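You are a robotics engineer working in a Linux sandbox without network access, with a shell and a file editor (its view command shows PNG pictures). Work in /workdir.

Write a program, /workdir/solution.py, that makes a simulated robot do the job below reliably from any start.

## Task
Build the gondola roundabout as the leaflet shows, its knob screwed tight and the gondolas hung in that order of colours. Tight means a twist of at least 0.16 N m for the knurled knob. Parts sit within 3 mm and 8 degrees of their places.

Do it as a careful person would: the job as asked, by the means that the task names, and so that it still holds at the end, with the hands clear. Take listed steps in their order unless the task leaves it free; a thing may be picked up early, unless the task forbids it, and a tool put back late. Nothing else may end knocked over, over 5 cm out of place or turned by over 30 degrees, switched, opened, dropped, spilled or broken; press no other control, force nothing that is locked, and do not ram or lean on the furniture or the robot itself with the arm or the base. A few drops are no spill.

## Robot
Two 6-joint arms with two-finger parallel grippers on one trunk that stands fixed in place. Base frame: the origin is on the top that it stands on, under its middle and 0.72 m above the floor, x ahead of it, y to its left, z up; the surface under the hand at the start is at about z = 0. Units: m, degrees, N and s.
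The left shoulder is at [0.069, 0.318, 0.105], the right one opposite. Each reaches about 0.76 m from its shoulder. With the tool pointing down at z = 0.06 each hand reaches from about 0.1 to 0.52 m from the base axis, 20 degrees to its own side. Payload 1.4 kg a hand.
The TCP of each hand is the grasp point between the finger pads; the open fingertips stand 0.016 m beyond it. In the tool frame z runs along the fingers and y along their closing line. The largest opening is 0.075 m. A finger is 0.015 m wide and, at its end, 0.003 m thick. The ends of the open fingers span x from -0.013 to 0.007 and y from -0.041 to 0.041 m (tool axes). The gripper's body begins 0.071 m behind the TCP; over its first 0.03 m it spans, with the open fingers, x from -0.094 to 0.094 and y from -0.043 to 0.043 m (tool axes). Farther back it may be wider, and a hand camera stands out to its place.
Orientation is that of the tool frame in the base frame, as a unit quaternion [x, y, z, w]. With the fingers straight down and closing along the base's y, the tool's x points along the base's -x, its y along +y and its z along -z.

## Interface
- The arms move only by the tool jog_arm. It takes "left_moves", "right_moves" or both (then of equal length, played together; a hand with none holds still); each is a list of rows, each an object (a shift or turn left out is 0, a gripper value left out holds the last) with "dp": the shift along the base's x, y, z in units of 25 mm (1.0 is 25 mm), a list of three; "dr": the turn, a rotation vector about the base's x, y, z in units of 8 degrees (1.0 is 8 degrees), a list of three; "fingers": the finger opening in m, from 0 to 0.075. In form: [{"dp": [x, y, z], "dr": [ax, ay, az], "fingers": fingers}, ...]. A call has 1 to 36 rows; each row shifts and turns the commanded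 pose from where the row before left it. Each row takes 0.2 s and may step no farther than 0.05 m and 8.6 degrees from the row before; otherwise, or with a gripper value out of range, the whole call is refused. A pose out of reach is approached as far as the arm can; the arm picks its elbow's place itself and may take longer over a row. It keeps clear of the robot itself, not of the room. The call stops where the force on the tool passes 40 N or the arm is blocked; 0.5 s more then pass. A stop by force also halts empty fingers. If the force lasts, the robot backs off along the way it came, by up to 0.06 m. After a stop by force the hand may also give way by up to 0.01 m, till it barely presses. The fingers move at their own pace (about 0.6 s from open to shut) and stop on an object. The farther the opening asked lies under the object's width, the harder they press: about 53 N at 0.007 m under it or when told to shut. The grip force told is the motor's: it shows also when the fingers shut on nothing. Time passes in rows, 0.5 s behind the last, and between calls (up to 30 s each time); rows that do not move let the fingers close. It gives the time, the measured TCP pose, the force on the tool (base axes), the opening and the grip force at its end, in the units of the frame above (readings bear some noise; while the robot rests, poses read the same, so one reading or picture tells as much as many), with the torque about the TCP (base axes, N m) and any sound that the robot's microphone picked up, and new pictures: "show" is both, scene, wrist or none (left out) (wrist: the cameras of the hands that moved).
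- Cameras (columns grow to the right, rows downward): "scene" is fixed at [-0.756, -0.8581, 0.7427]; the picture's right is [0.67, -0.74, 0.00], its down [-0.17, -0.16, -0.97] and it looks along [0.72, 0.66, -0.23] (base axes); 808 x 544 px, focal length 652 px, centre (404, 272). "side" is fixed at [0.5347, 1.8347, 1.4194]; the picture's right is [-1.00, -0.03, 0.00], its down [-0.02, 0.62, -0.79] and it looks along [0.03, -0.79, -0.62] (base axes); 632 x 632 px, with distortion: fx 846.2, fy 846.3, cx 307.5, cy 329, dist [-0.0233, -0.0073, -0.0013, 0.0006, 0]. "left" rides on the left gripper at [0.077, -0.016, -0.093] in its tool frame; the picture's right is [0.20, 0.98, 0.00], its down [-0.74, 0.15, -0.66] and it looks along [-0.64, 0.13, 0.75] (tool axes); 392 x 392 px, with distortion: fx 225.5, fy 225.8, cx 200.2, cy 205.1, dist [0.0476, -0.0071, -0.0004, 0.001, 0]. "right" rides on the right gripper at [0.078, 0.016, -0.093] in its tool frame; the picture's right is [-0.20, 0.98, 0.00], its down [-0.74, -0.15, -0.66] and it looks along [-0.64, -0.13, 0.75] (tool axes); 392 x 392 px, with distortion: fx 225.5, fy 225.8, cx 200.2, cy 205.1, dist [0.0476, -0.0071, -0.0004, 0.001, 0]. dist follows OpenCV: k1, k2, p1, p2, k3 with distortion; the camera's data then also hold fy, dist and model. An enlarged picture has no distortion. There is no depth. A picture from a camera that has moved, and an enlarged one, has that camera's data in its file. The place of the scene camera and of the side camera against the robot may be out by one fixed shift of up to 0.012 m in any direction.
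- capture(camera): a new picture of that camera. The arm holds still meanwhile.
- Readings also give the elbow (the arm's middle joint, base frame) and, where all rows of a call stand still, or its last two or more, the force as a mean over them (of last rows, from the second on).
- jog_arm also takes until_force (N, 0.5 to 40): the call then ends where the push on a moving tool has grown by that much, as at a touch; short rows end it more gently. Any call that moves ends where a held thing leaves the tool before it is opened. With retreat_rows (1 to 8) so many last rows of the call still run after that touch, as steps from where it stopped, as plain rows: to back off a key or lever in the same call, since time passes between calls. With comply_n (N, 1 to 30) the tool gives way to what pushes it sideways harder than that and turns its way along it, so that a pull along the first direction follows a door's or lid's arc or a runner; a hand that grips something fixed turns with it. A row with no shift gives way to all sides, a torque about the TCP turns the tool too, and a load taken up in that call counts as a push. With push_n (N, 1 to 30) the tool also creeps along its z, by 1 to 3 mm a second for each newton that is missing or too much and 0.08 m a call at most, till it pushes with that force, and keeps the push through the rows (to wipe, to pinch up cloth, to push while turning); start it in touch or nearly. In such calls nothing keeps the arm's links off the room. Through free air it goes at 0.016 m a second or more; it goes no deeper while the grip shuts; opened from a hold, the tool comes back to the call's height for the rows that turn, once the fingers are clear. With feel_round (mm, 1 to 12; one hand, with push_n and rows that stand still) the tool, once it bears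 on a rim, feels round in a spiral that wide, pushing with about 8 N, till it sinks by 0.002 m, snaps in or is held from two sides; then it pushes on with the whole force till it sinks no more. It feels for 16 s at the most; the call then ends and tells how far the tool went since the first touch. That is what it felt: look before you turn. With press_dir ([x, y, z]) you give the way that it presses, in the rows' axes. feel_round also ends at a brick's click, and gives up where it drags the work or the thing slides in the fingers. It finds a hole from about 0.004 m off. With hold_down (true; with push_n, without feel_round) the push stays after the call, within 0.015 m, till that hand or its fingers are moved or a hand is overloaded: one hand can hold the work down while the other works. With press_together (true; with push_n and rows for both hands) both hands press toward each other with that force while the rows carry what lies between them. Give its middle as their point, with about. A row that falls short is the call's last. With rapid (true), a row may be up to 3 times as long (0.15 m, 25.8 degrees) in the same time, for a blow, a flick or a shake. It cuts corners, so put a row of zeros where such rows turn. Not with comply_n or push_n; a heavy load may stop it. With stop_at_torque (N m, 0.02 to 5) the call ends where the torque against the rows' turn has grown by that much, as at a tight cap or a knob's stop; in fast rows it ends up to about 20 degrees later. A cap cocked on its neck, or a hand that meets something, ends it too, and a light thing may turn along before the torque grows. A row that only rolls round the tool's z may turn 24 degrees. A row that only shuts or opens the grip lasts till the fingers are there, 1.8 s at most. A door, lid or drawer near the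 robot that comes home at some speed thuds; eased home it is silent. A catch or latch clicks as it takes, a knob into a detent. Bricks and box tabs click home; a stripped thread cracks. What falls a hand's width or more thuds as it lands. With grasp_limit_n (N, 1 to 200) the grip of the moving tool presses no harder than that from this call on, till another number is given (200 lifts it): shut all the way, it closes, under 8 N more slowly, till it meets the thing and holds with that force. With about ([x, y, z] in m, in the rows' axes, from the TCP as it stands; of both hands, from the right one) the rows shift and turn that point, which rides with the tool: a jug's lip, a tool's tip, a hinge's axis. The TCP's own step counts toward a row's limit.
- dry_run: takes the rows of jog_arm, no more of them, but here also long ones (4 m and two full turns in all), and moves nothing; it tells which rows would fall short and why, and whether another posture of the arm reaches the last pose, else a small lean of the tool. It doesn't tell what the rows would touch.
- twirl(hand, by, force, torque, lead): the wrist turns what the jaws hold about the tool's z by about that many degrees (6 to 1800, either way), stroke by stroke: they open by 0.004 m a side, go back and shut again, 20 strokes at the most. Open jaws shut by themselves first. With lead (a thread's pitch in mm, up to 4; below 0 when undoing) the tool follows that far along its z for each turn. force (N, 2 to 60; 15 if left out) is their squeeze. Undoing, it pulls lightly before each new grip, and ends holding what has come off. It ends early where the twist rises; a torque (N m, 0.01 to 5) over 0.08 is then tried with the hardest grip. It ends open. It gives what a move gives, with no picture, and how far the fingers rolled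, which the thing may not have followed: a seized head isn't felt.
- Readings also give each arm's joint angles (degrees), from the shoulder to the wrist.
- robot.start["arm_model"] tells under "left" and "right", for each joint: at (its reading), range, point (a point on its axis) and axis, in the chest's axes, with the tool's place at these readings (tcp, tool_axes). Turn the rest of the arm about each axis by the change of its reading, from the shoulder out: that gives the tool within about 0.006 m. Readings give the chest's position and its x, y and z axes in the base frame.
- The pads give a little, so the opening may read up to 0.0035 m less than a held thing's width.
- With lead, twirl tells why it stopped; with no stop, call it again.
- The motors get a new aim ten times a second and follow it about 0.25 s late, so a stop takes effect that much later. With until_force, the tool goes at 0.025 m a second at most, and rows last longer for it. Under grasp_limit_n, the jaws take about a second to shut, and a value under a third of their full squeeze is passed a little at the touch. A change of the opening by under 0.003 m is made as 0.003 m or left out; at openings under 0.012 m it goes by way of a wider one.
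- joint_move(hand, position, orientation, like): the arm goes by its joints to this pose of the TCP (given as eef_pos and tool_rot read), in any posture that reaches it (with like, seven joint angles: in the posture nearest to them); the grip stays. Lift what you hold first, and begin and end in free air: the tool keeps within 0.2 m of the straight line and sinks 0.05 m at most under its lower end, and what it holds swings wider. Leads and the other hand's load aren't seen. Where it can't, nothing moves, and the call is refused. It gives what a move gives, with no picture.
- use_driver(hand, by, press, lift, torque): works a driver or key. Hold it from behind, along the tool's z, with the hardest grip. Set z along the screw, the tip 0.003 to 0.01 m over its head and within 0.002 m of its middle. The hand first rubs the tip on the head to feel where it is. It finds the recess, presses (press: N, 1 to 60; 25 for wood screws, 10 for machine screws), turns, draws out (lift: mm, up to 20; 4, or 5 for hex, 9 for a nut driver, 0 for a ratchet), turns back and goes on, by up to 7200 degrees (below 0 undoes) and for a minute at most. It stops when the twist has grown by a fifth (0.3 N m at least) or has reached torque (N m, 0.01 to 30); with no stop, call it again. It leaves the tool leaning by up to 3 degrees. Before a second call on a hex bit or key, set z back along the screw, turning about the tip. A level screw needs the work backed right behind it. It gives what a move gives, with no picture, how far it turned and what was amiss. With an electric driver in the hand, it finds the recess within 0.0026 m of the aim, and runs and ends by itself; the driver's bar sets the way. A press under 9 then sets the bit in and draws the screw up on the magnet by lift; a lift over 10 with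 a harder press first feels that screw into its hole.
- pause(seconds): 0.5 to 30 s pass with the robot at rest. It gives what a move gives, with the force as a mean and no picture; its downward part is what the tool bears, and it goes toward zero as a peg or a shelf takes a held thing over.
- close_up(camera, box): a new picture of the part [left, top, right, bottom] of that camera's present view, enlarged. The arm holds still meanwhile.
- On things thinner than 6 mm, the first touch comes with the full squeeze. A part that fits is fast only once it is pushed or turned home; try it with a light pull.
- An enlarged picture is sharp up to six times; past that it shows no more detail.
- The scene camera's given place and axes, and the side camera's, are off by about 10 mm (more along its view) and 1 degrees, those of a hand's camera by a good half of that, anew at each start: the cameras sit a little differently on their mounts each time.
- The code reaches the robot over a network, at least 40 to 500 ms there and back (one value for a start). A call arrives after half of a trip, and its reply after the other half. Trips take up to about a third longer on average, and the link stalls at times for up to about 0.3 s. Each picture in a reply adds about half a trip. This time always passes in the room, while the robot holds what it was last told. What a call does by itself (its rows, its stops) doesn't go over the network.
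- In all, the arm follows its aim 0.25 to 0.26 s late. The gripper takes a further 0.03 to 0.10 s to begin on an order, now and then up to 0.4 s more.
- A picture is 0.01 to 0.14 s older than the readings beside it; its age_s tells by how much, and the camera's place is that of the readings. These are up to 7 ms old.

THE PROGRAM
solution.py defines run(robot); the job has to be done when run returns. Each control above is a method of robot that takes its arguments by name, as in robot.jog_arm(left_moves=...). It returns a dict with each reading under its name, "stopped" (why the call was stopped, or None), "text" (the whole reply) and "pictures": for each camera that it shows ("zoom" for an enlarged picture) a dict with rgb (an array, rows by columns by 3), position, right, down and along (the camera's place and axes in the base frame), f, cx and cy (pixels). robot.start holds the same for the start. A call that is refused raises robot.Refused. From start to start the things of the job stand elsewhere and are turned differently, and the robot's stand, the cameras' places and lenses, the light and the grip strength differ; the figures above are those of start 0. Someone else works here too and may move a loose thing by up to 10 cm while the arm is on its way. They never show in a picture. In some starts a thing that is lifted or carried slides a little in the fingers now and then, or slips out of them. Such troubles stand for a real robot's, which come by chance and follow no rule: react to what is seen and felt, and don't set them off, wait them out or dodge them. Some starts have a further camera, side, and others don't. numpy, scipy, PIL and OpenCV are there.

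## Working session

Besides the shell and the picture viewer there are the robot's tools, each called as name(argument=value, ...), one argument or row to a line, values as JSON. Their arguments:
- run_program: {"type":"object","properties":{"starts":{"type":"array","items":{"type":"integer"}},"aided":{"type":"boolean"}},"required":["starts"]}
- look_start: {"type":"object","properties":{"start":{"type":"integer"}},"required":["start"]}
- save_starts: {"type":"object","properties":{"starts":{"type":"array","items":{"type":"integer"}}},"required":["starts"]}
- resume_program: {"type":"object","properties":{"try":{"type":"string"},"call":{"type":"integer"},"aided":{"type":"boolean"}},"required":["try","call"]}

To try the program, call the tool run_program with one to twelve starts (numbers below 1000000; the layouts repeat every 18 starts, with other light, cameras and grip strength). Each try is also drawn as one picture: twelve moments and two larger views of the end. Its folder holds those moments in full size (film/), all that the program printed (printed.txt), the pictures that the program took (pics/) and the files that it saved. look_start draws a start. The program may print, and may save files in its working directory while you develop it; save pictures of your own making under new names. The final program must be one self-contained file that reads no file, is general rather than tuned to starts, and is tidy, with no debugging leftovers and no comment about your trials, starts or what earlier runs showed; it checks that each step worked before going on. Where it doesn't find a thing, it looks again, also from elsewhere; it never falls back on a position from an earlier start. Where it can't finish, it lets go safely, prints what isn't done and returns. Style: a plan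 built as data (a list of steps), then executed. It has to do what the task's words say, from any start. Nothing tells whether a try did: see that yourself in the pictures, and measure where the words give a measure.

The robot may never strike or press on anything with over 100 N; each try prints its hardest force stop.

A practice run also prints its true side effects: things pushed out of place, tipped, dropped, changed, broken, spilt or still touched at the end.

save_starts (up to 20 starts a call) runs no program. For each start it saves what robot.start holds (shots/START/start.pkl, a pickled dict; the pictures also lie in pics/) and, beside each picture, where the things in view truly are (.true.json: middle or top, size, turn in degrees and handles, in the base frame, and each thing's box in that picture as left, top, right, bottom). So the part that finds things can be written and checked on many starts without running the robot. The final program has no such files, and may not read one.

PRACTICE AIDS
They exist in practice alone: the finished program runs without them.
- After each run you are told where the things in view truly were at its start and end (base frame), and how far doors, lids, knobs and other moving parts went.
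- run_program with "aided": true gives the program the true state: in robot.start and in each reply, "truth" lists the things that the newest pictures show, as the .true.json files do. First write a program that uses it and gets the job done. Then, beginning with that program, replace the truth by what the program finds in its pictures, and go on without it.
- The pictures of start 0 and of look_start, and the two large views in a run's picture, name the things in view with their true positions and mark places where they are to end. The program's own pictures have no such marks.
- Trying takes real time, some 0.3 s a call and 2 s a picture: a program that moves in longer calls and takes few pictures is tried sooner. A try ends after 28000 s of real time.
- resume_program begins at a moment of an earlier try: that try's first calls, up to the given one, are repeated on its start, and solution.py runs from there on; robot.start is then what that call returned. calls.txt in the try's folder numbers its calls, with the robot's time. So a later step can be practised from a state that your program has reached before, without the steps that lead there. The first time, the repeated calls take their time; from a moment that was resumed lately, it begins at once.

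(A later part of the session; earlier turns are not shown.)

```bash
cd /workdir && cat src/h_arm.py src/i_survey.py
```

```text
# ---------------------------------------------------------------- moving an arm

LEVERS = np.array([6.5, 6.5, 6, 4, 3, 2.5]) * MM   # about how far a degree of each joint moves the hand
BERTH = 16 * MM
SLACK = 3.0
# A joint stands still while its command lies within a band round it, which widens with its load.
BAND = np.array([0.3, 0.25, 0.25, 0.6, 0.65, 0.68])
BAND_PER_LOAD = np.array([0.105, 0.105, 0.105, 0.55, 0.55, 0.55])
BAND_MIDDLE = np.array([0, -0.05, -0.12, 0, 0, 0])
# A command of one row moves it by a share of what exceeds a threshold, which also grows with its load.
PULSE = np.array([0.6, 0.8, 0.75, 0.6, 0.9, 0.9])
PULSE_PER_LOAD = np.array([0, 0.14, 0.14, 0.9, 0.9, 0.9])
PULSE_SHARE = np.array([0.9, 0.9, 0.9, 0.5, 0.36, 0.45])


def travel(one, other):
    return norm((one - other) * LEVERS)


def batches(items, size):
    return [items[first:first + size] for first in range(0, len(items), size)]


def eased(count):
    return (1 - np.cos(np.linspace(0, math.pi, count + 1)[1:])) / 2


class Arm:
    """Moves one arm without touching anything, and takes pictures with its camera."""

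    def __init__(self, robot, room, side):
        self.robot, self.room, self.side = robot, room, side
        self.kin = Kinematics(side, robot.start)
        self.lens = View(robot.start["pictures"][side], self.kin)
        self.other, self.load, self.load_in_tool = None, None, None
        self.random = np.random.default_rng(0)
        self.home = np.array([25.0 * self.kin.sign, -20, 72, 78, 0, 0])
        self.read(robot.start)
        self.aim, self.adrift = self.q, True
        self.lead, self.stickiness = np.zeros(6), np.zeros((6, 2))
        self.lookouts = self.random.uniform((-125, -60, 35, -50, -62, -110), (125, 75, 160, 83, 62, 110), (70000, 6))
        self.place_lookouts()
        room.kins.append(self.kin)

    def place_lookouts(self):
        """Keeps those of the sampled postures that bring the camera over the table."""
        cameras = np.concatenate([self.kin.camera(some) for some in np.array_split(self.lookouts, 20)])
        keep = (cameras[:, 2, 3] > 0.07) & (cameras[:, 2, 3] < 0.55) & (cameras[:, 2, 2] < 0.5) & (cameras[:, 0, 3] > -0.1)
        self.lookouts, self.cameras = self.lookouts[keep], cameras[keep].astype(np.float32)

    def read(self, reply):
        self.reply = reply
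        self.q = (self.kin.joints_of(reply[f"{self.side}_joint angles"])
                  + self.kin.flange_joints(self.kin.flange_read(reply))) / 2
        self.opening = max(reply[f"{self.side}_opening"], 0.0)

    @property
    def tool(self):
        return self.kin.tool(self.q)

    # -------- keeping clear

    def hand(self):
        """The hand as it is, with its load: balls in the tool frame."""
        load = placed(self.load_in_tool, self.load.kind.balls) if self.load else np.zeros((0, 4))
        return np.r_[hand_balls(self.kin, self.opening), load]

    def body(self, q, hand=None):
        return np.concatenate([link_balls(self.kin, q), placed(self.kin.tool(q), self.hand() if hand is None else hand)], -2)

    def clearance(self, q, hand=None, ignore=(), alone=False):
        """The least gap at each of these postures; alone takes the other arm to be at home."""
        hand = self.hand() if hand is None else hand
        body = self.body(q, hand)[..., 3:, :]
        may_graze = 8 * MM * (body[..., 3] < 4 * MM)    # the fingertips and the load may come down to the table
        return np.min([gaps_to(self.room.obstacles(ignore) + [self.room.unseen], body).min(-1),
                       (gaps_to(self.room.floor(), body) + may_graze).min(-1), guard_gap(self.kin, q, hand) + 2 * MM,
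                       gap_between(body, self.other.body(self.other.home if alone else self.other.q)) - 15 * MM], 0)

    def route(self, goal):
        """Postures that lead to the goal by straight joint moves; None if there is no way."""
        start = self.q
        tight = self.clearance(np.array([start, goal])) - 1.5 * MM

        def free(one, other):
            q = np.linspace(one, other, int(travel(one, other) / (9 * MM)) + 3)
            needed = np.minimum(tight[0] + 0.15 * travel(q, start), tight[1] + 0.15 * travel(q, goal))
            return (self.clearance(q) >= np.minimum(needed, BERTH)).all()

        if free(start, goal):
            return [goal]
        for count in (40, 200):
            share, lift = self.random.uniform(-0.2, 1.2, (count, 1)).clip(0, 1), self.random.uniform(0.1, 1, (count, 1))
            vias = start + share * (goal - start)
            vias += lift * ((self.home - vias) * (0, 1, 1, 0.5, 0.5, 0.3) + self.random.normal(0, count ** 0.5 * 1.5, (count, 6)))
            vias = vias[(self.kin.slack(vias) > SLACK) & (np.abs(vias[:, 4]) < 70) & (self.clearance(vias) > BERTH)]
            nodes = np.r_[[start, goal], vias]
            lengths, checked = travel(nodes[:, None], nodes) + 0.05, set()
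            for _ in range(count * 2):
                total, before = dijkstra(lengths, indices=1, return_predecessors=True)
                if np.isinf(total[0]):
                    break
                path = [0]
                while path[-1] != 1:
                    path.append(before[path[-1]])
                for a, b in zip(path, path[1:]):
                    if (a, b) not in checked and not free(nodes[a], nodes[b]):
                        lengths[a, b] = lengths[b, a] = np.inf
                        break
                    checked.add((a, b))
                else:
                    return list(nodes[path[1:]])
        return None

    # -------- moving

    def play(self, aims, fingers=None, **options):
        """Commands these postures, one to a row."""
        rows = []
        for aim in aims:
            by, rotvec = difference(self.kin.flange(self.aim), self.kin.flange(aim))
            count = int(max(norm(by) / 0.049, norm(rotvec) / 8.5)) + 1
            row = {"dp": (by / 0.025 / count).tolist(), "dr": (rotvec / 8 / count).tolist()}
            rows += [row if fingers is None else {**row, "fingers": float(fingers)}] * count
            self.aim = aim
        for batch in batches(rows, 36):
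            self.read(self.robot.jog_arm(**{f"{self.side}_moves": batch}, **options))
            hindrance = self.reply["stopped"] or next((key for key in self.reply if "out of reach" in key), None)
            if hindrance:
                debug("hindered", self.reply["stopped"], self.reply.get(hindrance), travel(self.q, self.aim))  # dev
                stopped = self.reply["stopped"] or travel(self.q, self.aim) > 0.02
                self.regain_aim()
                if stopped:
                    raise Trouble(f"the {self.side} arm was stopped: {hindrance}")
                return

    def neutral(self, q):
        """The command under which the joints rest at q without straining either way."""
        return q + BAND_MIDDLE

    def glide(self, path, rest=2, friction=1.0, **options):
        """Follows these postures, each joint led by as much as its friction takes."""
        path = np.array(path)
        ahead = np.diff(np.r_[[self.q], path], axis=0)
        way = np.tanh(ahead / np.maximum(np.abs(ahead).max(1, keepdims=True), 1e-6) * np.abs(ahead).sum(0).max() / 0.12)
        leads = friction * way * (BAND + BAND_PER_LOAD * np.abs(self.kin.weight_torques(path))) / 2
        aims, self.lead = self.neutral(path) + leads, leads[-1]
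        if np.abs(path[:, 0] - self.q[0]).max() < 0.06:
            aims[:, 0], self.lead[0] = self.aim[0], 0.0    # the yaw joint has backlash, so it is left alone
        self.play(list(aims) + [aims[-1]] * rest, **options)

    def swing(self, goal, rest=0):
        """A straight move of the joints."""
        count = int(max(travel(self.q, goal) / 0.032, norm(goal - self.q) / 6.5)) + 2
        self.glide(self.q + np.outer(eased(count), goal - self.q), rest)

    def line(self, goal, speed=0.06, rest=2, **options):
        """A straight move of the tool to this pose."""
        start = self.tool
        by, rotvec = difference(start, goal)
        count = int(max(norm(by), norm(rotvec) * 2 * MM) / (0.2 * speed)) + 2
        path = self.kin.joints(np.array([moved(start, by * share, rotvec * share) for share in eased(count)]))
        if self.kin.slack(path).min() < min(0.8, self.kin.slack(self.q) - 0.1):
            raise Trouble(f"the {self.side} arm cannot reach there")
        self.glide(path, rest, friction=1.5, **options)

    def nudge(self, step):
        """Moves the joints by fractions of a degree, with a brief pulse, and learns how hard they stick."""
        start, way = self.q, np.sign(step) * (np.abs(step) * LEVERS > 0.12 * MM)
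        which = np.arange(6), (way > 0).astype(int)
        rest = np.r_[self.aim[0] - self.lead[0], self.neutral(start)[1:]]
        threshold = PULSE + PULSE_PER_LOAD * np.abs(self.kin.weight_torques(start)) + self.stickiness[which]
        self.lead = np.zeros(6)
        self.play([rest + way * (threshold + np.minimum(np.abs(step) / PULSE_SHARE, np.abs(step) + 1))] + [rest + step] * 2)
        short = way * (step - (self.q - start))
        self.stickiness[which] = np.clip(self.stickiness[which] + np.clip(0.5 * short / PULSE_SHARE, -0.15, 0.15), -0.4, 0.6)

    def settle(self, goal, tolerance, point=PINCH, height=1.0):
        """Nudges a point of the tool to within this distance of where the goal pose has it; height weighs its z."""
        weights = np.array([1 / MM, 1 / MM, height / MM, 0.4, 0.4, 0.4])
        for _ in range(6):
            miss = np.concatenate(difference(self.tool @ shift(point), goal @ shift(point))) * weights
            if norm(miss[:3]) < tolerance / MM or self.adrift or guard_gap(self.kin, self.q, self.hand()) < 0.012:
                return
            slopes = self.kin.slopes(self.q, apply(self.kin.flange(self.q), point))[:, 1:] * weights[:, None]
            reluctance = np.diag([3.0, 6.0, 0.1, 0.1, 0.1])
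            self.nudge(np.r_[0, np.linalg.solve(slopes.T @ slopes + reluctance, slopes.T @ miss)])

    def follow(self, route):
        for via in route:
            if self.adrift:
                self.regain_aim()
            self.swing(via, rest=2 * (via is route[-1]))

    def regain_aim(self):
        """After a stop the commanded pose is unknown; an absolute move makes it known again."""
        flange = self.kin.flange(self.q)
        self.aim, self.lead, self.adrift = self.q, np.zeros(6), False
        try:
            self.read(self.robot.joint_move(hand=self.side, position=flange[:3, 3].tolist(),
                                            orientation=Rotation.from_matrix(flange[:3, :3]).as_quat().tolist(),
                                            like=list(self.reply[f"{self.side}_joint angles"])))
        except self.robot.Refused:
            self.adrift = True
        debug("regain", self.side, self.adrift, self.q - self.aim)  # dev

    def go(self, goal):
        """Moves through free air to this posture, and sends the other arm home if it is in the way."""
        crowded = self.clearance(goal) < min(BERTH, self.clearance(goal, alone=True))
        route = None if crowded else self.route(goal)
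        if route is None:
            self.other.follow(self.other.route(self.other.home) or [self.other.q])
            route = self.route(goal)
        if route is None:
            raise Trouble(f"the {self.side} arm finds no free way")
        self.follow(route)

    def set_fingers(self, opening, **options):
        self.play([self.aim], opening, **options)

    # -------- looking

    def sights(self, targets, radius):
        """Yields for each target the rays to it from all lookouts, and which of them have a ball there in the picture."""
        self.lens.opening = self.opening
        self.lens.place()
        self.lens.hide_own_gripper(3 * MM)
        window = cv2.distanceTransform(np.pad(self.lens.clear, 1), cv2.DIST_L2, 3)
        for target in targets:
            rays = np.float32(target) - self.cameras[:, :3, 3]
            local = np.einsum("ni,nij->nj", rays, self.cameras[:, :3, :3])
            room = sample(window, self.lens.project(apply(self.lens.pose, local)).clip(-9, 999) + 1)
            yield rays, (local[:, 2] > 0.08) & (room * local[:, 2] > 6 * local[:, 2] + radius * self.lens.focal[0])

    def vantages(self, costs, target, ignore, avoid):
        """Yields the lookouts that are free, with nothing between camera and target, cheapest first."""
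        for batch in batches(np.argsort(costs)[:np.isfinite(costs).sum()], 100):
            q = self.lookouts[batch]
            good = self.clearance(q) > 1.3 * BERTH
            if target is not None:
                sight = sight_lines(self.cameras[batch, :3, 3], target)
                good &= ((gaps_to(self.room.obstacles(ignore), sight).min(1) > 0)
                         & (gap_between(sight, link_balls(self.kin, q)) > 0) & (gap_between(sight[:, :-3], avoid[0]) > 0))
            yield from (posture for posture in q[good] if gap_between(self.body(posture), avoid).min() > 0.04)

    def go_to_lookout(self, costs, target=None, ignore=(), avoid=None):
        """Moves to the lookout that costs least; False if none will do. avoid holds postures of the other arm."""
        avoid = self.other.body(np.array([self.other.q]) if avoid is None else avoid)
        for posture in itertools.islice(self.vantages(costs + 0.2 * travel(self.lookouts, self.q), target, ignore, avoid), 4):
            route = self.route(posture)
            if route:
                self.follow(route)
                return True
        return False

    def look(self, target=None, radius=0.0):
        """A picture from the hand's camera: the whole, or enlarged round a ball."""
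        if target is None:
            picture = self.robot.capture(camera=self.side)["pictures"][self.side]
        else:
            self.lens.pose = self.kin.camera(self.q)
            size = self.lens.size.min()
            half = int(np.clip(radius * self.lens.scale(target), size / 12 + 1, size / 2))
            low = (self.lens.project(target) - half).clip(0, size - 2 * half).round().astype(int)
            picture = self.robot.close_up(camera=self.side, box=[*low.tolist(), *(low + 2 * half).tolist()])["pictures"]["zoom"]
        view = View(picture, self.kin, self.opening)
        view.hide_own_gripper(1.2 * MM)
        other = self.other
        view.hide([apply(other.tool, block) for block in gripper_blocks(other.opening)],
                  2 * MM * view.focal[0] / norm(other.tool[:3, 3] - view.pose[:3, 3]))
        view.hide_balls(np.r_[link_balls(self.kin, self.q)[:len(UPPER_ARM_BALLS)],
                              other.body(other.q, hand_balls(other.kin, 0)[:-2 * len(FINGER_BALLS)])])
        return view


# ---------------------------------------------------------------- the survey

def grid(xs, ys, z):
    return np.array(list(itertools.product(xs, ys, [z])))


def cells_round(place, radius):
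    return norm((TABLE_GRID - place)[..., :2]) < radius


class Surveyor:
    """Looks over the table with both hands' cameras, calibrates the arms and finds the things."""

    def __init__(self, room, arms):
        self.room, self.arms, self.views = room, arms, []
        self.kins = [arm.kin for arm in arms]

    def cover(self, arm, points, need, count, near, variety=0.0):
        """Takes up to count pictures that best show the points that need it, from as near as near (m)."""
        def worth(rays):
            return np.minimum(near / norm(rays), 1) ** 2 * (0.15 - 0.55 * unit(rays)[:, 2])

        promise = np.array([worth(rays) * seen for rays, seen in arm.sights(points, 0.012)], np.float16)
        novelty = np.full(len(arm.lookouts), 90.0)
        for _ in range(count):
            gains = sum(wanted * row.astype(np.float32) for wanted, row in zip(need, promise))
            if not arm.go_to_lookout(-gains / gains.max() * (novelty > 20) - variety * novelty / 90):
                break
            view = arm.look()
            self.views.append(view)
            eye = view.pose[:3, 3]
            shown = view.shows(view.project(points), 8) & (view.depth(points) > 0.05)
            shown &= gaps_to([self.room.fixtures], sight_lines(eye, points)).min(1) > 0
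            need *= 1 - worth(points - eye) * shown
            novelty = np.minimum(novelty, norm(arm.lookouts - arm.q))

    def adjust(self, tolerances):
        """Adjusts the arms' calibration and the things' poses to all the pictures."""
        for tolerance in tolerances:
            sightings = []
            for thing in self.room.standing():
                shape, others = thing.kind.shape, self.room.shapes([thing])
                views = self.views if shape.reach > 0.1 else best_views(self.views, thing.middle, shape.reach, 6)
                found = [find_edges(view, shape, thing.pose, tolerance, others, 500 if shape.reach > 0.1 else 120) for view in views]
                sightings += [(thing, edges.weigh(thing.pose)) for edges in found if len(edges.points) > 30]
            calibrate(self.kins, sightings, 2)

    def raise_hands(self):
        for arm in self.arms:
            arm.swing(np.array([arm.q[0], 0, 62, 80, 0, arm.q[5]]))
            arm.regain_aim()
            arm.play([arm.aim] * 3, WIDE, show="wrist")
            arm.kin.take_mount(arm.reply)

    def find_bearings(self):
        """From high up, finds the fingers, the base and the tray, and by that the furniture."""
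        room, points = self.room, grid(np.arange(0.15, 0.5, 0.06), np.arange(-0.45, 0.5, 0.06), 0.03)
        for arm in self.arms:
            self.cover(arm, points, np.ones(len(points)), 5, 0.5, variety=0.2)
            locate_fingers(arm.kin, [view for view in self.views if view.kin is arm.kin])
            arm.set_fingers(0.0)
            arm.go(arm.home)
        for view in self.views:
            view.place()
            view.hide([apply(view.tool, block) for block in gripper_blocks(view.opening)], 3)
        room.base.pose = locate_base(self.views)
        calibrate(self.kins, sight_base(self.views, room.base), 4)
        room.tray.pose = locate_tray(self.views, room.base)
        room.unseen = UNSEEN_PARTS

    def calibrate_arms(self):
        """Looks at the base from unlike postures, and adjusts the arms' models to the pictures."""
        base = self.room.base
        points = apply(base.pose, np.r_[grid((-90, 0, 90), (-90, 0, 90), PLATE_TOP), [(0, 0, MAST_TOP)] * 2] * MM)
        for arm in self.arms:
            arm.place_lookouts()
            self.cover(arm, points, np.ones(len(points)), 4, 0.3, variety=0.5)
            arm.go(arm.home)
        calibrate(self.kins, sight_base(self.views, base), 4)
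        for view in self.views:
            view.place()
        self.room.tray.pose = locate_tray(self.views, base)
        self.adjust([3 * MM, MM])

    def look_over_table(self):
        """Returns new pictures of the whole table."""
        first = len(self.views)
        points = apply(self.room.tray.pose, grid(np.arange(-0.35, 0.31, 0.05), np.arange(-0.66, 0.5, 0.05), 0.02))
        points = points[(gaps_to([self.room.fixtures], np.insert(points, 3, 0.0, 1)) > 0.01) & (points[:, 0] > -0.1)]
        need = np.where(self.room.level(points) > 0, 1.0, 0.5)
        for arm in self.arms:
            own = norm(points - arm.kin.foot) < norm(points - arm.other.kin.foot) + 0.05
            arm.place_lookouts()
            self.cover(arm, points[own], need[own] * arm.random.uniform(0.5, 1, own.sum()), 4 + int(8 * own.mean()), 0.25)
            arm.go(arm.home)
        return self.views[first:]

    def look_round(self, place, radius, count):
        """Returns new pictures of the table round a place."""
        first, arm = len(self.views), min(self.arms, key=lambda a: norm(place - a.kin.foot))
        points = place * (1, 1, 0) + level_shifts(radius, radius / 3) + UP * 0.025
        self.cover(arm, points, np.ones(len(points)), count, 0.12 + radius, variety=0.3)
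        return self.views[first:]

    def find(self, part, views, cells):
        """Looks for a part in these pictures; at a doubtful find, it takes a closer look."""
        for _ in range(2):
            found = locate_part(self.room, part.kind, views, cells)
            if found and found.score < min(part.kind.sure, 1.3 * LIKELY):
                place = apply(found.pose, part.kind.spot)
                debug("doubt", part.name, found.score, place)  # dev
                cells = cells & ~cells_round(place, 0.03)
                found = locate_part(self.room, part.kind, self.look_round(place, 0.04, 3), cells_round(place, 0.06))
                if not found or found.score < LIKELY:
                    continue
            part.pose = found and found.pose
            debug("found", part.name, found and (round(found.score, 2), found.pose[:3, 3], lean(found.pose).round()))  # dev
            break

    def find_parts(self, views):
        """Finds all parts whose place is not known, the most telling ones first."""
        for fresh in (False, True):
            missing = [part for part in self.room.parts if part.pose is None]
            if missing and fresh:
                views = self.look_over_table()
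            for part in sorted(missing, key=lambda p: list(KINDS.values()).index(p.kind)):
                self.find(part, views, cells_round(UP, np.inf))

    def survey(self):
        self.raise_hands()
        self.find_bearings()
        views = list(self.views)
        self.calibrate_arms()
        views += self.look_over_table()
        self.adjust([3 * MM, MM, 0.3 * MM])
        self.find_parts(views)
        self.adjust([MM, 0.3 * MM])
        self.views, self.room.unseen = [], []
```

```bash
cd /workdir && cat src/j_grasps.py src/k_handling.py src/l_steps.py; cat dev/harness.py dev/build.py
```

```text
# ---------------------------------------------------------------- choosing how to hold a part

GAPE = 5.5 * MM                      # how far each open finger stands off a part
TILTS, SPINS = np.arange(-150, 151, 6), np.arange(0, 360, 15)
EXTRA_CARRY = 6.0                    # what setting a part down on the way costs


@dataclass(eq=False)
class Station:
    """A pose at which a part is taken or left."""
    pose: np.ndarray
    way: np.ndarray     # the shifts from that pose through which the hand comes, the farthest first


def table_station(kind, pose):
    """A part on the table is reached from straight above."""
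    rise = 0.055 if lean(pose) < 45 and kind.height - kind.grips[0][0] > 20 else 0.04
    return Station(pose, np.outer(np.linspace(rise, 0, 4), UP))


@lru_cache(None)
def grasps_of(kind):
    """By grip, tilt and spin: the tool in the part's frame, the part's width, and whether the hand fits there."""
    heights, widths = np.transpose(kind.grips) * MM
    tools = raised(pointing(SPINS, TILTS[:, None]) @ shift(-PINCH), heights[:, None, None])
    widths = widths[:, None, None] + np.zeros(tools.shape[:3])
    fits = np.ones(widths.shape, bool)
    if kind.shape.period == 180:
        widths[..., SPINS % 180 == 90] = FLAG_THICKNESS * MM
        fits[..., SPINS % 90 > 0] = False
    for grip, (_, width) in enumerate(kind.grips):
        finger = FINGER_BALLS + (0, width * MM / 2 + 2 * MM, 0, 0)
        hand = np.r_[HAND_BALLS, LEFT_CAMERA_BALLS, finger, finger * (1, -1, 1, 1)]
        fits[grip] &= gaps_to([kind.solids], placed(tools[grip], hand)).min(-1) > 1.5 * MM
        if heights[grip] > (kind.height - 4) * MM:
            fits[grip, np.abs(TILTS) > 72] = False
    return tools, widths, fits


def strain(arm, tools, way, hand, ignore):
    """How awkward it is to bring the tool to each of these poses by this way; infinite if it cannot be done."""
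    q = arm.kin.joints(shift(way)[:, None] @ tools)
    slack, costs = arm.kin.slack(q).min(0), np.full(len(tools), np.inf)
    for batch in batches(np.flatnonzero((slack > 2) & (np.abs(q[..., 4]).max(0) < 76)), 60):
        gap = arm.clearance(q[:, batch], hand, ignore, alone=True).min(0)
        costs[batch] = np.where(gap > 2 * MM, 0.014 / np.maximum(gap, MM), np.inf)
    return costs + np.nan_to_num(5 / slack.clip(1) + (q[-1, :, 4] / 55) ** 2 + (q[-1, :, 5] / 150) ** 2)


@dataclass
class Carry:
    """An arm takes a part and brings it to a station."""
    arm: Arm
    tool_in_part: np.ndarray
    width: float
    to: Station


class Chooser:
    """Plans how a part gets from the table to its goal: at once, or set down and taken anew on the way."""

    def __init__(self, room, arms, part):
        self.room, self.arms, self.part, self.kind = room, arms, part, part.kind
        self.tools, self.widths, self.fits = grasps_of(part.kind)

    def costs(self, station):
        """By arm, grip, tilt and spin: how awkward that grasp is at this station."""
        tools = station.pose @ self.tools
        level = np.abs(tools[..., 2, 1]) < (0.2 if lean(station.pose) > 45 else 0.5)
        costs = np.full((len(self.arms),) + self.widths.shape, np.inf)
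        for own, arm in zip(costs, self.arms):
            for width in np.unique(self.widths):
                some = self.fits & level & (self.widths == width)
                own[some] = strain(arm, tools[some], station.way, hand_balls(arm.kin, width + 2 * GAPE), [self.part])
        return costs

    def with_symmetry(self, costs):
        """A part may be left in any pose that looks the same, so each grasp costs as little as the best of its like."""
        like = (SPINS[:, None] - SPINS) % (self.kind.shape.period or 1) == 0
        return np.where(like, costs[..., None, :], np.inf).min(-1)

    def free_spots(self, count):
        """Level, roomy places for setting the part down, near the middle of the table first."""
        radius = max(self.kind.shape.reach, 0.03)
        places = grid(np.arange(0.16, 0.45, 0.01), np.arange(-0.35, 0.6, 0.01), 0.0)
        levels = self.room.level(places[:, None] + heading(np.arange(0, 360, 45)) * min(radius + 0.012, 0.055))
        places[:, 2] = levels.max(1)
        space = np.min([solid.distances(places + UP * 0.015) for group in self.room.obstacles([self.part]) for solid in group], 0)
        worth = np.minimum(space - radius, 0.05) - 0.15 * norm(places - (0.26, 0.02, 0)) + places[:, 2]
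        worth[(np.ptp(levels, axis=1) > 0) | (space < 0.92 * radius + 0.006)] = -np.inf
        for _ in range(count):
            if np.isfinite(worth.max()):
                spot = places[worth.argmax()]
                worth[norm(places - spot) < 0.09] = -np.inf
                yield spot

    def relays(self, spot):
        """The stations at which the part could rest on this spot."""
        kind, poses = self.kind, []
        if kind.steady:
            poses += list(upright(spot, np.arange(0, kind.shape.period or 1, 15)))
        if kind.lying and (lean(self.part.pose) > 45 or not kind.steady):
            lying = raised(turn(2, np.arange(0, 360, 30)) @ turn(1, kind.lying[0]), kind.lying[1] * MM)
            poses += list(shift(spot - apply(lying, kind.shape.middle) * (1, 1, 0)) @ lying)
        return [table_station(kind, pose) for pose in poses
                if gaps_to(self.room.obstacles([self.part]), placed(pose, kind.balls)).min() > 6 * MM]

    def first_carry(self, goal, bias):
        """The first carry of the best plan. bias adds to the costs at the goal, by arm, grip, tilt and spin."""
        start, end = self.costs(table_station(self.kind, self.part.pose)), self.with_symmetry(self.costs(goal)) + bias
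        plans, takes = [(start + end, goal)], {}
        for tried, spot in enumerate(self.free_spots(6)):
            if min(total.min() for total, _ in plans) < EXTRA_CARRY * (1.8 + tried):
                break
            takes.update({relay: self.costs(relay) for relay in self.relays(spot)})
            leaves = {relay: self.with_symmetry(costs) + EXTRA_CARRY for relay, costs in takes.items()}
            onward = np.min([end] + [leaves[relay] + (takes[relay] + end).min() for relay in takes], 0)
            plans[1:] = [(start + leaves[relay] + (takes[relay] + onward).min(), relay) for relay in takes]
        total, to = min(plans, key=lambda plan: plan[0].min())
        if np.isinf(total.min()):
            raise Trouble(f"no way to hold the {self.part.name} was found")
        arm, *grasp = np.unravel_index(total.argmin(), total.shape)
        debug("carry", self.part.name, self.arms[arm].side, "grip", grasp[0], "tilt", TILTS[grasp[1]], "cost", total.min(), start[(arm, *grasp)], "goal" if to is goal else (to.pose[:3, 3], to.pose[:3, 2]))  # dev
        return Carry(self.arms[arm], self.tools[tuple(grasp)], self.widths[tuple(grasp)], to)


# ---------------------------------------------------------------- taking, carrying and leaving a part

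class Handler:
    """Takes parts from the table and brings them to a station."""

    def __init__(self, surveyor):
        self.surveyor, self.room, self.arms = surveyor, surveyor.room, surveyor.arms

    def sight(self, arm, part):
        """Makes sure from close by that a part still rests where it was, and refines its pose."""
        shape, others = part.kind.shape, self.room.shapes([part])
        view = arm.look(part.middle, shape.reach + 0.015)
        pose = best_slide([view], shape, [part.pose], level_shifts(12 * MM, 0.7 * MM), others, blur=3)[1]
        found = fit([view], shape, pose, (0.01, 0.01, 0.3 * MM, 0.5, 0.5, 4), others, tolerance=1.5 * MM)
        debug("sight", part.name, found.score, found.edges, found.colour, found.shown, dmm(part.pose, found.pose))  # dev
        keep("sight " + part.name, (view, part.pose, found.pose))  # dev
        if found.score < LIKELY:
            raise Trouble(f"the {part.name} is no longer where it was")
        part.pose = found.pose

    def take(self, part, carry):
        arm, way = carry.arm, table_station(part.kind, part.pose).way
        arm.set_fingers(carry.width + 2 * GAPE)
        arm.go(arm.kin.joints(shift(way[0]) @ part.pose @ carry.tool_in_part))
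        self.sight(arm, part)
        tool = part.pose @ carry.tool_in_part
        arm.line(tool, 0.04)
        debug("down", dmm(tool, arm.tool))  # dev
        arm.settle(tool, MM)
        debug("settled", dmm(tool, arm.tool))  # dev
        self.sight(arm, part)
        arm.set_fingers(0.0)
        debug("gripped", arm.opening, carry.width, arm.reply[arm.side + "_gripper_force"], dmm(tool, arm.tool))  # dev
        in_tool = inverse(arm.tool) @ part.pose
        arm.load, arm.load_in_tool, part.pose = part, in_tool, None
        arm.line(shift(way[0]) @ arm.tool, 0.04)

    def deliver(self, arm, station):
        """Brings the held part to the start of a station's way. Returns the station, turned as suits the arm."""
        spins = turn(2, np.arange(0, 360, arm.load.kind.shape.period or 5))
        tools = station.pose @ spins @ inverse(arm.load_in_tool)
        costs = strain(arm, tools, station.way, hand_balls(arm.kin, arm.opening + 2 * GAPE), [])
        if np.isinf(costs.min()):
            raise Trouble(f"the {arm.load.name} cannot be brought there as it is held")
        arm.go(arm.kin.joints(shift(station.way[0]) @ tools[costs.argmin()]))
        return Station(station.pose @ spins[costs.argmin()], station.way)


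class Watch:
    """Both hands' cameras on a landmark, a (shape, pose) pair, beside which one hand holds a part."""

    def __init__(self, arm, landmark, postures, ignore):
        self.arm, self.landmark, self.others = arm, landmark, arm.room.shapes(ignore)
        self.focus, self.radius = landmark[1][:3, 3] + UP * 0.012, 0.045
        own = unit((self.focus - arm.kin.camera(arm.q)[:3, 3]) * (1, 1, 0))
        rays, seen = next(arm.other.sights([self.focus], self.radius))
        costs = 4 * np.abs(norm(rays) - 0.2) + 2 * (unit(rays * (1, 1, 0)) @ own + 0.25) ** 2 + 3 * (unit(rays)[:, 2] + 0.2) ** 2
        if not arm.other.go_to_lookout(np.where(seen, costs, np.inf), self.focus, avoid=postures):
            raise Trouble(f"the {arm.other.side} hand cannot see the place")

    def measure(self, afresh=False):
        """The held part's pose. Each arm's model is shifted so that it sees the landmark in its place."""
        arm, shape = self.arm, self.arm.load.kind.shape
        views = [looker.look(self.focus, self.radius) for looker in (arm.other, arm)]
        pose = arm.tool @ arm.load_in_tool
        keep("measure " + arm.load.name, (views, pose, self.landmark))  # dev
        if afresh:
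            for view in views:
                off = slide_across(view, *self.landmark, 8 * MM, [(shape, pose), *self.others])
                view.pose = moved(view.pose, -off)
            slips = level_shifts(8 * MM, 0.6 * MM) @ arm.tool[:3, [0, 2, 1]].T
            poses = moved(arm.tool, -off) @ shift(PINCH) @ turn(1, np.arange(-12, 13, 4)) @ shift(-PINCH) @ arm.load_in_tool
            pose = best_slide(views, shape, poses, slips, self.others, blur=3)[1]
        found, mark = fit_beside(views, shape, pose, self.landmark, self.others)
        debug("measure", found.score, found.edges, mark.score, dmm(arm.tool @ arm.load_in_tool, found.pose), [((v.pose - v.kin.camera(v.q))[:3, 3] / MM).round(1).tolist() for v in views])  # dev
        for view in views:
            view.kin.stand = moved(view.kin.stand, (view.pose - view.kin.camera(view.q))[:3, 3])
        arm.load_in_tool = inverse(arm.tool) @ found.pose
        return found.pose


# ---------------------------------------------------------------- the steps

def mast_tip(length):
    return Shape(lathe([(4, -length), (4, -11, "any"), (4, -1), (3, 0), (0, 0)], "steel", sides=16))


@dataclass
class Step:
    """Fits one part. seat is its pose in the base's frame."""
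    name: str
    seat: np.ndarray


class Insertion:
    pass


def line_up(watch, arm, pose, mouth):
    """Brings the held part's foot just over the mouth of a socket or the tip of the mast."""
    over = shift(mouth + UP * 4 * MM - pose[:3, 3]) @ pose
    for attempt in range(7):
        seen = watch.measure(afresh=attempt == 0)
        by, rotvec = difference(seen, over)
        debug("  miss", dmm(over, seen))  # dev
        if norm(by[:2]) < 0.8 * MM and abs(by[2]) < 3 * MM and lean(seen) < 2.5:
            return
        goal = over @ inverse(arm.load_in_tool)
        if norm(by) > 3 * MM or lean(seen) > 2:
            arm.line(goal, 0.025)
        arm.settle(goal, 0.5 * MM, arm.load_in_tool[:3, 3], 0.25)
    raise Trouble(f"the {arm.load.name} could not be lined up")


# ---- development harness (never in the final program)
import pickle as _pickle, sys as _sys, time as _time, os as _os, traceback as _tb, io as _io
cv2.setNumThreads(0)
np.set_printoptions(precision=3,suppress=True,linewidth=220)
class _Pk(_pickle.Pickler):
    def persistent_id(s,o):
        if isinstance(o,type) and globals().get(o.__name__) is o and o.__module__==Kind.__module__: return ('c',o.__name__)
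        if isinstance(o,Kind): return ('k',[n for n,k in KINDS.items() if k is o][0])
        if isinstance(o,_Rec): return ('r',0)
class _Un(_pickle.Unpickler):
    def persistent_load(s,p): return {'c':lambda:globals()[p[1]],'k':lambda:KINDS[p[1]],'r':lambda:_G.get('robot')}[p[0]]()
_G={}
def _vstate(v):
    d=dict(v.__dict__);d['cache']={};d['clear']=np.packbits(d['clear']);return d
def _vset(v,d):
    v.__dict__.update(d);v.clear=np.unpackbits(v.clear)[:v.size.prod()].reshape(v.size[::-1]).copy()
View.__getstate__=_vstate;View.__setstate__=_vset
def save(name,obj):
    with open(name+'.pkl','wb') as f: _Pk(f).dump(obj)
def load(path):
    with open(path,'rb') as f: o=_Un(f).load()
    if hasattr(o,'room'): o.room.kins=[a.kin for a in o.arms]
    return o
def debug(*a):
    r=_G.get('robot')
    print(*([f'[{r.n} t{r.t:.0f} c{_time.process_time():.0f}]'] if r else []),*[round(float(x),3) if isinstance(x,(float,np.floating)) else x for x in a],file=_G.get('log',_sys.stdout),flush=True)
def keep(tag,obj):
    if 'robot' in _G: save(f'k{_G["robot"].n:04d}_{tag}'.replace(' ','_'),obj)
class _Rec:
    def __init__(s,robot): s.r=robot;s.start=robot.start;s.Refused=robot.Refused;s.n=0;s.t=0;s.truth={}
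    def __getattr__(s,name):
        def call(**k):
            r=getattr(s.r,name)(**k);s.n+=1;s.t=r.get('time_s',s.t)
            for t in r.get('truth') or []: s.truth[t['name']]=t
            return r
        return call
def _begin(robot):
    _G['robot']=_Rec(robot);_G['log']=open('log.txt','w')
    _G['layout']=int(np.argmin(norm(np.array(KEYS)-np.r_[robot.start['left_eef_pos'],robot.start['right_eef_pos']])))
    return _G['robot']
def resume(robot,path):
    robot=_begin(robot);S=load(path)
    for a in S.arms: a.read(robot.start)
    return S
def resume_found(robot):
    robot=_begin(robot);S=load(f'/workdir/dev/found{_G["lay"]}.pkl');S.room.unseen=[];S.views=[]
    for a in S.arms: a.robot=robot;a.read(robot.start);a.lead=np.zeros(6);a.stickiness=np.zeros((6,2))
    return S
def dmm(a,b):
    by,rot=difference(a,b);return '%s mm %s deg'%(np.round(by/MM,2).tolist(),np.round(rot,2).tolist())
def resume_state(robot,path):
    robot=_begin(robot);H=load(path)
    for a in H.arms: a.robot=robot;a.read(robot.start)
    return H
import glob,sys,re,dis,builtins,types
src=''.join(open(f).read() for f in sorted(glob.glob('/workdir/src/*.py')))
if sys.argv[1:]==['final']:
    out=''.join(l for l in src.splitlines(True) if not l.rstrip().endswith('# dev')).rstrip()+'\n'
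else:
    out="import os\nos.environ['OPENBLAS_NUM_THREADS']='1'\n"+src+''.join(open('/workdir/dev/'+f+'.py').read()+'\n' for f in ['keys','harness']+sys.argv[1:])
code=compile(out,'solution.py','exec');G={'__name__':'__main__'};exec(code,G)
def walk(c):
    for i in dis.get_instructions(c):
        if i.opname=='LOAD_GLOBAL' and i.argval not in G and not hasattr(builtins,i.argval): print('UNDEFINED',i.argval,'in',c.co_name)
    for k in c.co_consts:
        if isinstance(k,types.CodeType): walk(k)
walk(code)
open('/workdir/solution.py','w').write(out);print(len(out.splitlines()),'lines')
```

```bash
cd /workdir && cat dev/x7.py dev/x8.py dev/x10.py dev/t22.py dev/t24.py dev/lib.py; ls dev runs
```

```text
def F(arm): return arm.reply[arm.side+'_contact_force'],arm.reply[arm.side+'_torque']
def do(H,name,seat,mouth,lm,way,at=None):
    room=H.room;part=room.things[name];goal=Station(seat if at is None else at,way)
    bias=np.zeros((2,1,1,1));bias[1]+=10
    c=Chooser(room,H.arms,part).first_carry(goal,bias);arm=c.arm
    H.take(part,c);goal=H.deliver(arm,goal)
    H.watch(arm,mouth+UP*.01,.05,arm.kin.joints(shift(goal.way)@goal.pose@inverse(arm.load_in_tool)))
    line_up(H,arm,goal.pose,mouth,lm,.045)
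    z=(arm.tool@arm.load_in_tool)[2,3]
    arm.line(raised(arm.tool,mouth[2]-.006-z),.015)
    p=H.measure(arm,lm,mouth+UP*.015,.045);debug('entered',(p[:3,3]-mouth)/MM,lean(p),*F(arm))
    depths=np.arange(0,p[2,3]-seat[2,3]+.001,.001)
    q=arm.kin.joints(raised(arm.tool,-depths));gap=arm.clearance(q,hand_balls(arm.kin,arm.opening+.006),alone=True)
    ok=np.cumprod((gap>2*MM)&(arm.kin.slack(q)>1)).astype(bool);d=depths[ok][-1]
    debug('depth',d,'drop',depths[-1]-d)
    P=goal.pose.copy();P[2,3]=p[2,3]-d
    arm.line(P@inverse(arm.load_in_tool),.03);debug('low',dmm(P,arm.tool@arm.load_in_tool),*F(arm))
    top=shift(goal.way[0])@goal.pose@inverse(arm.load_in_tool)
    arm.set_fingers(arm.opening+2*GAPE);arm.load=None;P[2,3]=seat[2,3];part.pose=P;part.fitted=True
    debug('released',[ (k,v) for k,v in arm.reply.items() if 'sound' in k or 'hear' in k])
    arm.line(top,.05);debug([ (k,v) for k,v in arm.reply.items() if 'sound' in k or 'hear' in k])
    keep('done '+name,H)
def run(robot):
    _G['lay']=12;S=resume_found(robot);H=Handler(S);room=S.room;B=room.base.pose;_G['robot'].n=100
    try:
        for n,k in (('blue flag','near right'),('fir 1','far right')):
            x,y,col=SOCKETS[k];seat=B@shift(np.array([x*78,y*78,9])*MM);mouth=apply(seat,UP*.012)
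            do(H,n,seat,mouth,(Shape(lathe([(12.95,0.2),(5.3,0.2,'white'),(4.35,-.8)],col)),shift(mouth)),np.outer([.028,.015,0],UP))
        for n,z in (('house',21),('roof',51),('long sleeve',73),('short sleeve',109),('ring',133),('wheel',142)):
            zz=max(z,142);mouth=apply(B,UP*.178)
            do(H,n,B@shift(UP*z*MM),mouth,(MAST_TIP,shift(mouth)),np.outer([.192-zz*MM,.178-zz*MM,0],UP),B@shift(UP*zz*MM))
    except Exception: debug(_tb.format_exc())
    keep('end',H)
def F(arm): return arm.reply.get(arm.side+'_mean force',arm.reply[arm.side+'_contact_force']),arm.reply[arm.side+'_torque'],[ (k,v) for k,v in arm.reply.items() if k not in KN]
def run(robot):
    global KN;KN=set(robot.start)|{'left_mean force'}
    H=resume_state(robot,'/workdir/runs/023_start12/k0392_end.pkl');room=H.room;B=room.base.pose;_G['robot'].n=392
    try:
        part=room.things['knob'];seat=B@shift(UP*.166);mouth=apply(B,UP*.178);goal=Station(seat,np.outer([.028,.012,0],UP))
        bias=np.zeros((2,1,1,1));bias[1]+=30
        c=Chooser(room,H.arms,part).first_carry(goal,bias);arm=c.arm
        H.take(part,c);goal=H.deliver(arm,goal)
        W=Watch(arm,(mast_tip(12.5),shift(mouth)),arm.kin.joints(shift(goal.way)@goal.pose@inverse(arm.load_in_tool)),[room.base])
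        line_up(W,arm,goal.pose,mouth)
        for i in range(3):
            arm.line(raised(arm.tool,-.006),.015)
            p=W.measure();debug('down',(p[:3,3]-mouth)/MM,lean(p),*F(arm))
        spins=np.arange(-120,121,10);T=seat@turn(2,spins)@inverse(seat)@arm.tool;q=arm.kin.joints(T)
        debug(np.c_[spins,q,arm.kin.slack(q),arm.clearance(q,hand_balls(arm.kin,.04),alone=True)*1000].round(0))
        H.W=W
    except Exception: debug(_tb.format_exc())
    keep('end',H)
def F(arm): return arm.reply.get(arm.side+'_mean force',arm.reply[arm.side+'_contact_force']),arm.reply[arm.side+'_torque'],arm.reply[arm.side+'_gripper_force'],arm.opening,[ (k,v) for k,v in arm.reply.items() if not k.startswith(('left_','right_','chest','left j','text','pict','time','stopped'))]
def run(robot):
    H=resume_state(robot,'/workdir/runs/029_start12/k0427_end.pkl');room=H.room;B=room.base.pose;_G['robot'].n=427;W=H.W;arm=W.arm
    try:
        mouth=apply(B,UP*.178);T0=arm.tool;z0=z=-.0034
        def arc(a,b,dz,step=6):
            s=a+(b-a)*eased(int(abs(b-a)/step)+2)
            return arm.kin.joints(shift(mouth+UP*dz)@turn(2,s)@shift(-mouth)@T0)
        arm.set_fingers(0.,grasp_limit_n=8);debug(*F(arm))
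        a=0
        for k in range(30):
            arm.glide(arc(a,-50,z-z0-.004),3);f=F(arm)
            p=W.measure();z=(p[:3,3]-mouth)[2];debug('STROKE',k,(p[:3,3]-mouth)/MM,lean(p),*f)
            H.z=z;H.T0=T0;keep('stroke',H)
            if abs(f[1][2])>.13 or z<-.0125:break
            arm.set_fingers(.042)
            arm.glide(arc(-50,50,z-z0,8),2);G=arm.kin.tool(arc(0,50,z-z0)[-1]);debug('  back',dmm(G,arm.tool))
            arm.set_fingers(0.);a=50;debug('  grip',dmm(G,arm.tool),*F(arm))
    except Exception: debug(_tb.format_exc())
    keep('end',H)
from lib import *
import io
from lib import _G
def goals(room):
    B=room.base.pose;G={}
    for n,k in (('blue flag','near right'),('red flag','near left'),('fir 1','far right'),('fir 2','far left')):
        x,y,_=SOCKETS[k];G[n]=(B@shift(np.array([x*78,y*78,9])*MM),None,np.outer([.035,.015,0],UP))
    for n,z in (('house',21),('roof',51),('long sleeve',73),('short sleeve',109),('ring',133),('wheel',142),('knob',166)):
        zz=max(z,142);G[n]=(B@shift(UP*z*MM),B@shift(UP*zz*MM),np.outer([.192-zz*MM,.178-zz*MM,0],UP))
    for i,c in enumerate(("blue","yellow","red","purple","orange","green")):
        P=B@turn(2,-90-60*i)@shift((.0765,0,.09));G[c+' gondola']=(P,None,np.array([P[:3,0]*.028+UP*.008,P[:3,0]*.014+UP*.008,UP*.022,0*UP]))
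    return G
for s in map(int,sys.argv[1:]):
    S=load(f'found{s}.pkl');room=S.room;room.unseen=[];t0=time.time();out=[]
    if room.things['fir 2'].pose is None:
        t=[t for t in truth(s) if t['tilt']==102][0];P=turn(2,{5:2,11:5}[s])@turn(1,102);room.things['fir 2'].pose=shift(np.array(t['centre'])+{5:(.013,.003,0),11:(0,0,0)}[s]-apply(P,UP*.0345))@P
    for n,(final,at,way) in goals(room).items():
        part=room.things[n];goal=Station(final if at is None else at,way);o=[]
        bias=np.zeros((2,len(part.kind.grips),1,1));bias[1]+=10;bias[:,1:]=np.inf
        for i in range(4):
            _G['log']=io.StringIO()
            try:c=Chooser(room,S.arms,part).first_carry(goal,bias)
            except Trouble: o.append('NONE');break
            w=_G['log'].getvalue().split(' grip ')[1].split();o.append('%s%s%s:%.0f(%.0f)'%(c.arm.side[0],'b' if w[0]=='1' else '',w[2],float(w[4]),float(w[5])))
            if c.to is goal:break
            part.pose=c.to.pose
        part.pose=final;out.append(n[:3]+n.split()[-1][0]+' '+' '.join(o))
    print(s,'%.0fs'%(time.time()-t0),' | '.join(out),flush=True)
from lib import *
run=sys.argv[1];ims=[]
for k in sys.argv[2:]:
    f=glob.glob(f'../runs/{run}/k{int(k):04d}_measure*')[0];name=f.split('measure_')[1][:-4].replace('_',' ');shape=KINDS[name.rstrip(' 12')].shape
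    views,pose,landmark=load(f)
    ims+=[draw(v,[(shape,pose),landmark],1,200) for v in views]
mont(ims,'m.png',4)
import glob,pickle,sys,os,json,time
os.environ.setdefault('OPENBLAS_NUM_THREADS','1')
sys.path.insert(0,'/workdir/dev')
for _f in sorted(glob.glob('/workdir/src/*.py')): exec(compile(open(_f).read(),_f,'exec'),globals())
for _f in ('keys','harness'): exec(compile(open(f'/workdir/dev/{_f}.py').read(),f'/workdir/dev/{_f}.py','exec'),globals())
from mont import mont
def load_survey(run):
    s=int(run.split('start')[-1]); st=pickle.load(open(f'/workdir/shots/{s}/start.pkl','rb'))
    kins={h:Kinematics(h,st) for h in ('left','right')}
    D=[pickle.load(open(f,'rb')) for f in sorted(glob.glob(run+'/c[lr]*.pkl'))]
    for h,k in kins.items():
        Ms=[inverse(pose_of(d[h+'_eef_pos'],Rotation.from_quat(d[h+'_tool_rot']).as_rotvec(degrees=True)))@camera_pose(d['pic']) for d in D if d['cam']==h]
        k.told_mount=moved(k.told_mount,*np.median([difference(k.told_mount,m) for m in Ms],0));k.set_calibration(np.zeros(20));k.camera_in_tool=k.told_mount
    V=[View(d['pic'],kins[d['cam']],d[d['cam']+'_opening']) for d in D]
    for v in V: v.hide_own_gripper(.012)
    T={}
    for d in D:
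        for t in d['truth'] or []: T[(t['name'],tuple(np.round(t['centre'],2)))]=t
    return kins,V,list(T.values())
def draw(v,items,S=2,n=500):
    im=cv2.resize(v.rgb,None,fx=S,fy=S,interpolation=cv2.INTER_CUBIC)
    for sh,pose in items:
        m=edge_marks(v,sh,pose,n)
        for p in m[1][v.shows(m[1])&(v.depth(apply(pose,m[0]))>.02)]:
            u,w=((p+.5)*S-.5).round().astype(int);im[w,u]=(0,255,255)
    return im
def basecal(s):
    kins,V,T=load_survey(f'/workdir/runs/008_start{s}')
    pose,found=locate_base(V,.009);base=Thing('base',KINDS['base'],pose)
    calibrate(list(kins.values()),[(base,e) for e in found],4)
    for tol in (.003,.001,.0002):
        S=[(base,find_edges(v,base.kind.shape,base.pose,tol,count=500).weigh(base.pose)) for v in V];S=[x for x in S if len(x[1].points)>50]
        calibrate(list(kins.values()),S,2)
    return kins,V,T,base
def ortho(V,frame,z=0,xr=(-.35,.45),yr=(-.85,.7),res=.001):
    G=np.stack(np.meshgrid(np.arange(xr[1],xr[0],-res),np.arange(yr[1],yr[0],-res),z,indexing='ij'),-1)[:,:,0];X=apply(frame,G)
    best=np.zeros(X.shape[:2]);im=np.zeros(X.shape,np.uint8)
    for v in V:
        p=v.project(X);r=X-v.pose[:3,3];w=v.shows(p)*(v.depth(X)>.6*norm(r))*(-unit(r)[...,2]);m=w>best;im[m]=sample(v.rgb,p)[m];best=np.maximum(best,w)
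    for x in np.arange(np.ceil(xr[0]*10+.01)/10,xr[1],.1):
        u=int(round((xr[1]-x)/res));im[u,::4]=255;cv2.putText(im,'%.1f'%x,(0,u),0,.4,(255,255,0))
    for y in np.arange(np.ceil(yr[0]*10+.01)/10,yr[1],.1):
        u=int(round((yr[1]-y)/res));im[::4,u]=255;cv2.putText(im,'%.1f'%y,(u,10),0,.4,(255,255,0))
    return im
def truth(s):
    T={}
    for f in glob.glob(f'/workdir/shots/{s%18}/pics/*.true.json'):
        for t in json.load(open(f))['things']: T[(t['name'],tuple(np.round(t['centre'],2)))]=t
    return list(T.values())
TN={'roundabout base':'base','toy fir':'fir','red slalom flag':'red flag','blue slalom flag':'blue flag','station house':'house','station roof':'roof','long mast sleeve':'long sleeve','short mast sleeve':'short sleeve','bearing ring':'ring','lift wheel':'wheel'}
def true_things(s):
    out=[]
    for t in truth(s):
        n=TN.get(t['name'],t['name'])
        if n in KINDS and t['tilt']<2: out.append(Thing(n,KINDS[n],upright([*t['centre'][:2],t['foot_top_z'][0]],t['yaw']+(0 if n=='wheel' else 90))))
    return out
def cal_errors(V,s):
    E={'left':[],'right':[]};TT=true_things(s)
    for t in TT:
        if t.name in('base','wheel'):continue
        for v in best_views(V,t.middle,.03,6):
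            sc,P=best_slide([v],t.kind.shape,[t.pose],level_shifts(.02,.001)@v.pose[:3,:3].T,[(o.kind.shape,o.pose) for o in TT if o is not t])
            if sc>.45:E[v.kin.side].append(norm(P[:3,3]-t.pose[:3,3])*1000)
    return {h:np.percentile(e,[50,90,100]).round(1).tolist() for h,e in E.items() if e}
def survey(s):
    return load(sorted(glob.glob(f'/workdir/runs/01[567]_start{s}/survey.pkl'))[-1])
def crop(v,items,centre,radius,size=200,n=260):
    c=v.project(centre);h=radius*v.scale(centre);S=size/(2*h)
    M=np.array([[S,0,size/2-.5-S*c[0]],[0,S,size/2-.5-S*c[1]]]);im=cv2.warpAffine(v.rgb,M,(size,size),flags=cv2.INTER_CUBIC)
    for sh,pose in items:
        m=edge_marks(v,sh,pose,n)
        for p in m[1][v.shows(m[1])&(v.depth(apply(pose,m[0]))>.02)]:
            u,w=(M@[*p,1]).round().astype(int)
            if 0<=u<size and 0<=w<size: im[w,u]=(0,255,255)
    return im
dev:
ba.pkl
ba0.py
ba1.py
ba2.pkl
ba2.py
base0.py
build.py
cal0.pkl
cal5.pkl
cands.pkl
dimfit.py
dims.py
found0.pkl
found1.pkl
found10.pkl
found11.pkl
found12.pkl
found13.pkl
found14.pkl
found15.pkl
found16.pkl
found17.pkl
found2.pkl
found3.pkl
found4.pkl
found5.pkl
found6.pkl
found7.pkl
found8.pkl
found9.pkl
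guard.pkl
harness.py
keys.py
kin.py
kin0.py
lay.py
lib.py
m.png
m0.png
m2.png
m9.png
mont.py
o1.txt
o2.txt
sift_cal.py
sv.py
t1.py
t10.py
t11.py
t12.py
t13.py
t14.py
t15.py
t16.py
t17.py
t18.py
t19.py
t2.py
t20.py
t21.py
t22.py
t23.py
t24.py
t25.py
t26.py
t27.py
t28.py
t29.py
t3.py
t30.py
t31.py
t4.py
t5.py
t6.py
t7.py
t8.py
t9.py
toolerr.pkl
x1.py
x10.py
x2.py
x3.py
x4.py
x5.py
x6.py
x7.py
x8.py
x9.py
xa.py

runs:
002_start0
003_start0
004_start0
005_start12
005_start7
006_start12
006_start7
007_start0
008_start0
008_start1
008_start2
008_start3
008_start4
008_start5
008_start6
008_start7
008_start8
009_start0
009_start2
009_start4
010_start0
010_start1
010_start2
010_start3
011_start1
011_start2
011_start3
012_start0
013_start0
013_start5
014_start0
014_start5
015_start1
016_start0
016_start11
016_start14
016_start16
016_start2
016_start5
016_start6
016_start8
017_start10
017_start12
017_start13
017_start15
017_start17
017_start3
017_start4
017_start7
017_start9
018_start12
018_start13
018_start4
019_start12
020_start12
021_start12
022_start12
023_start12
024_start12
025_start12
026_start12
027_start12
028_start12
029_start12
030_start12
```

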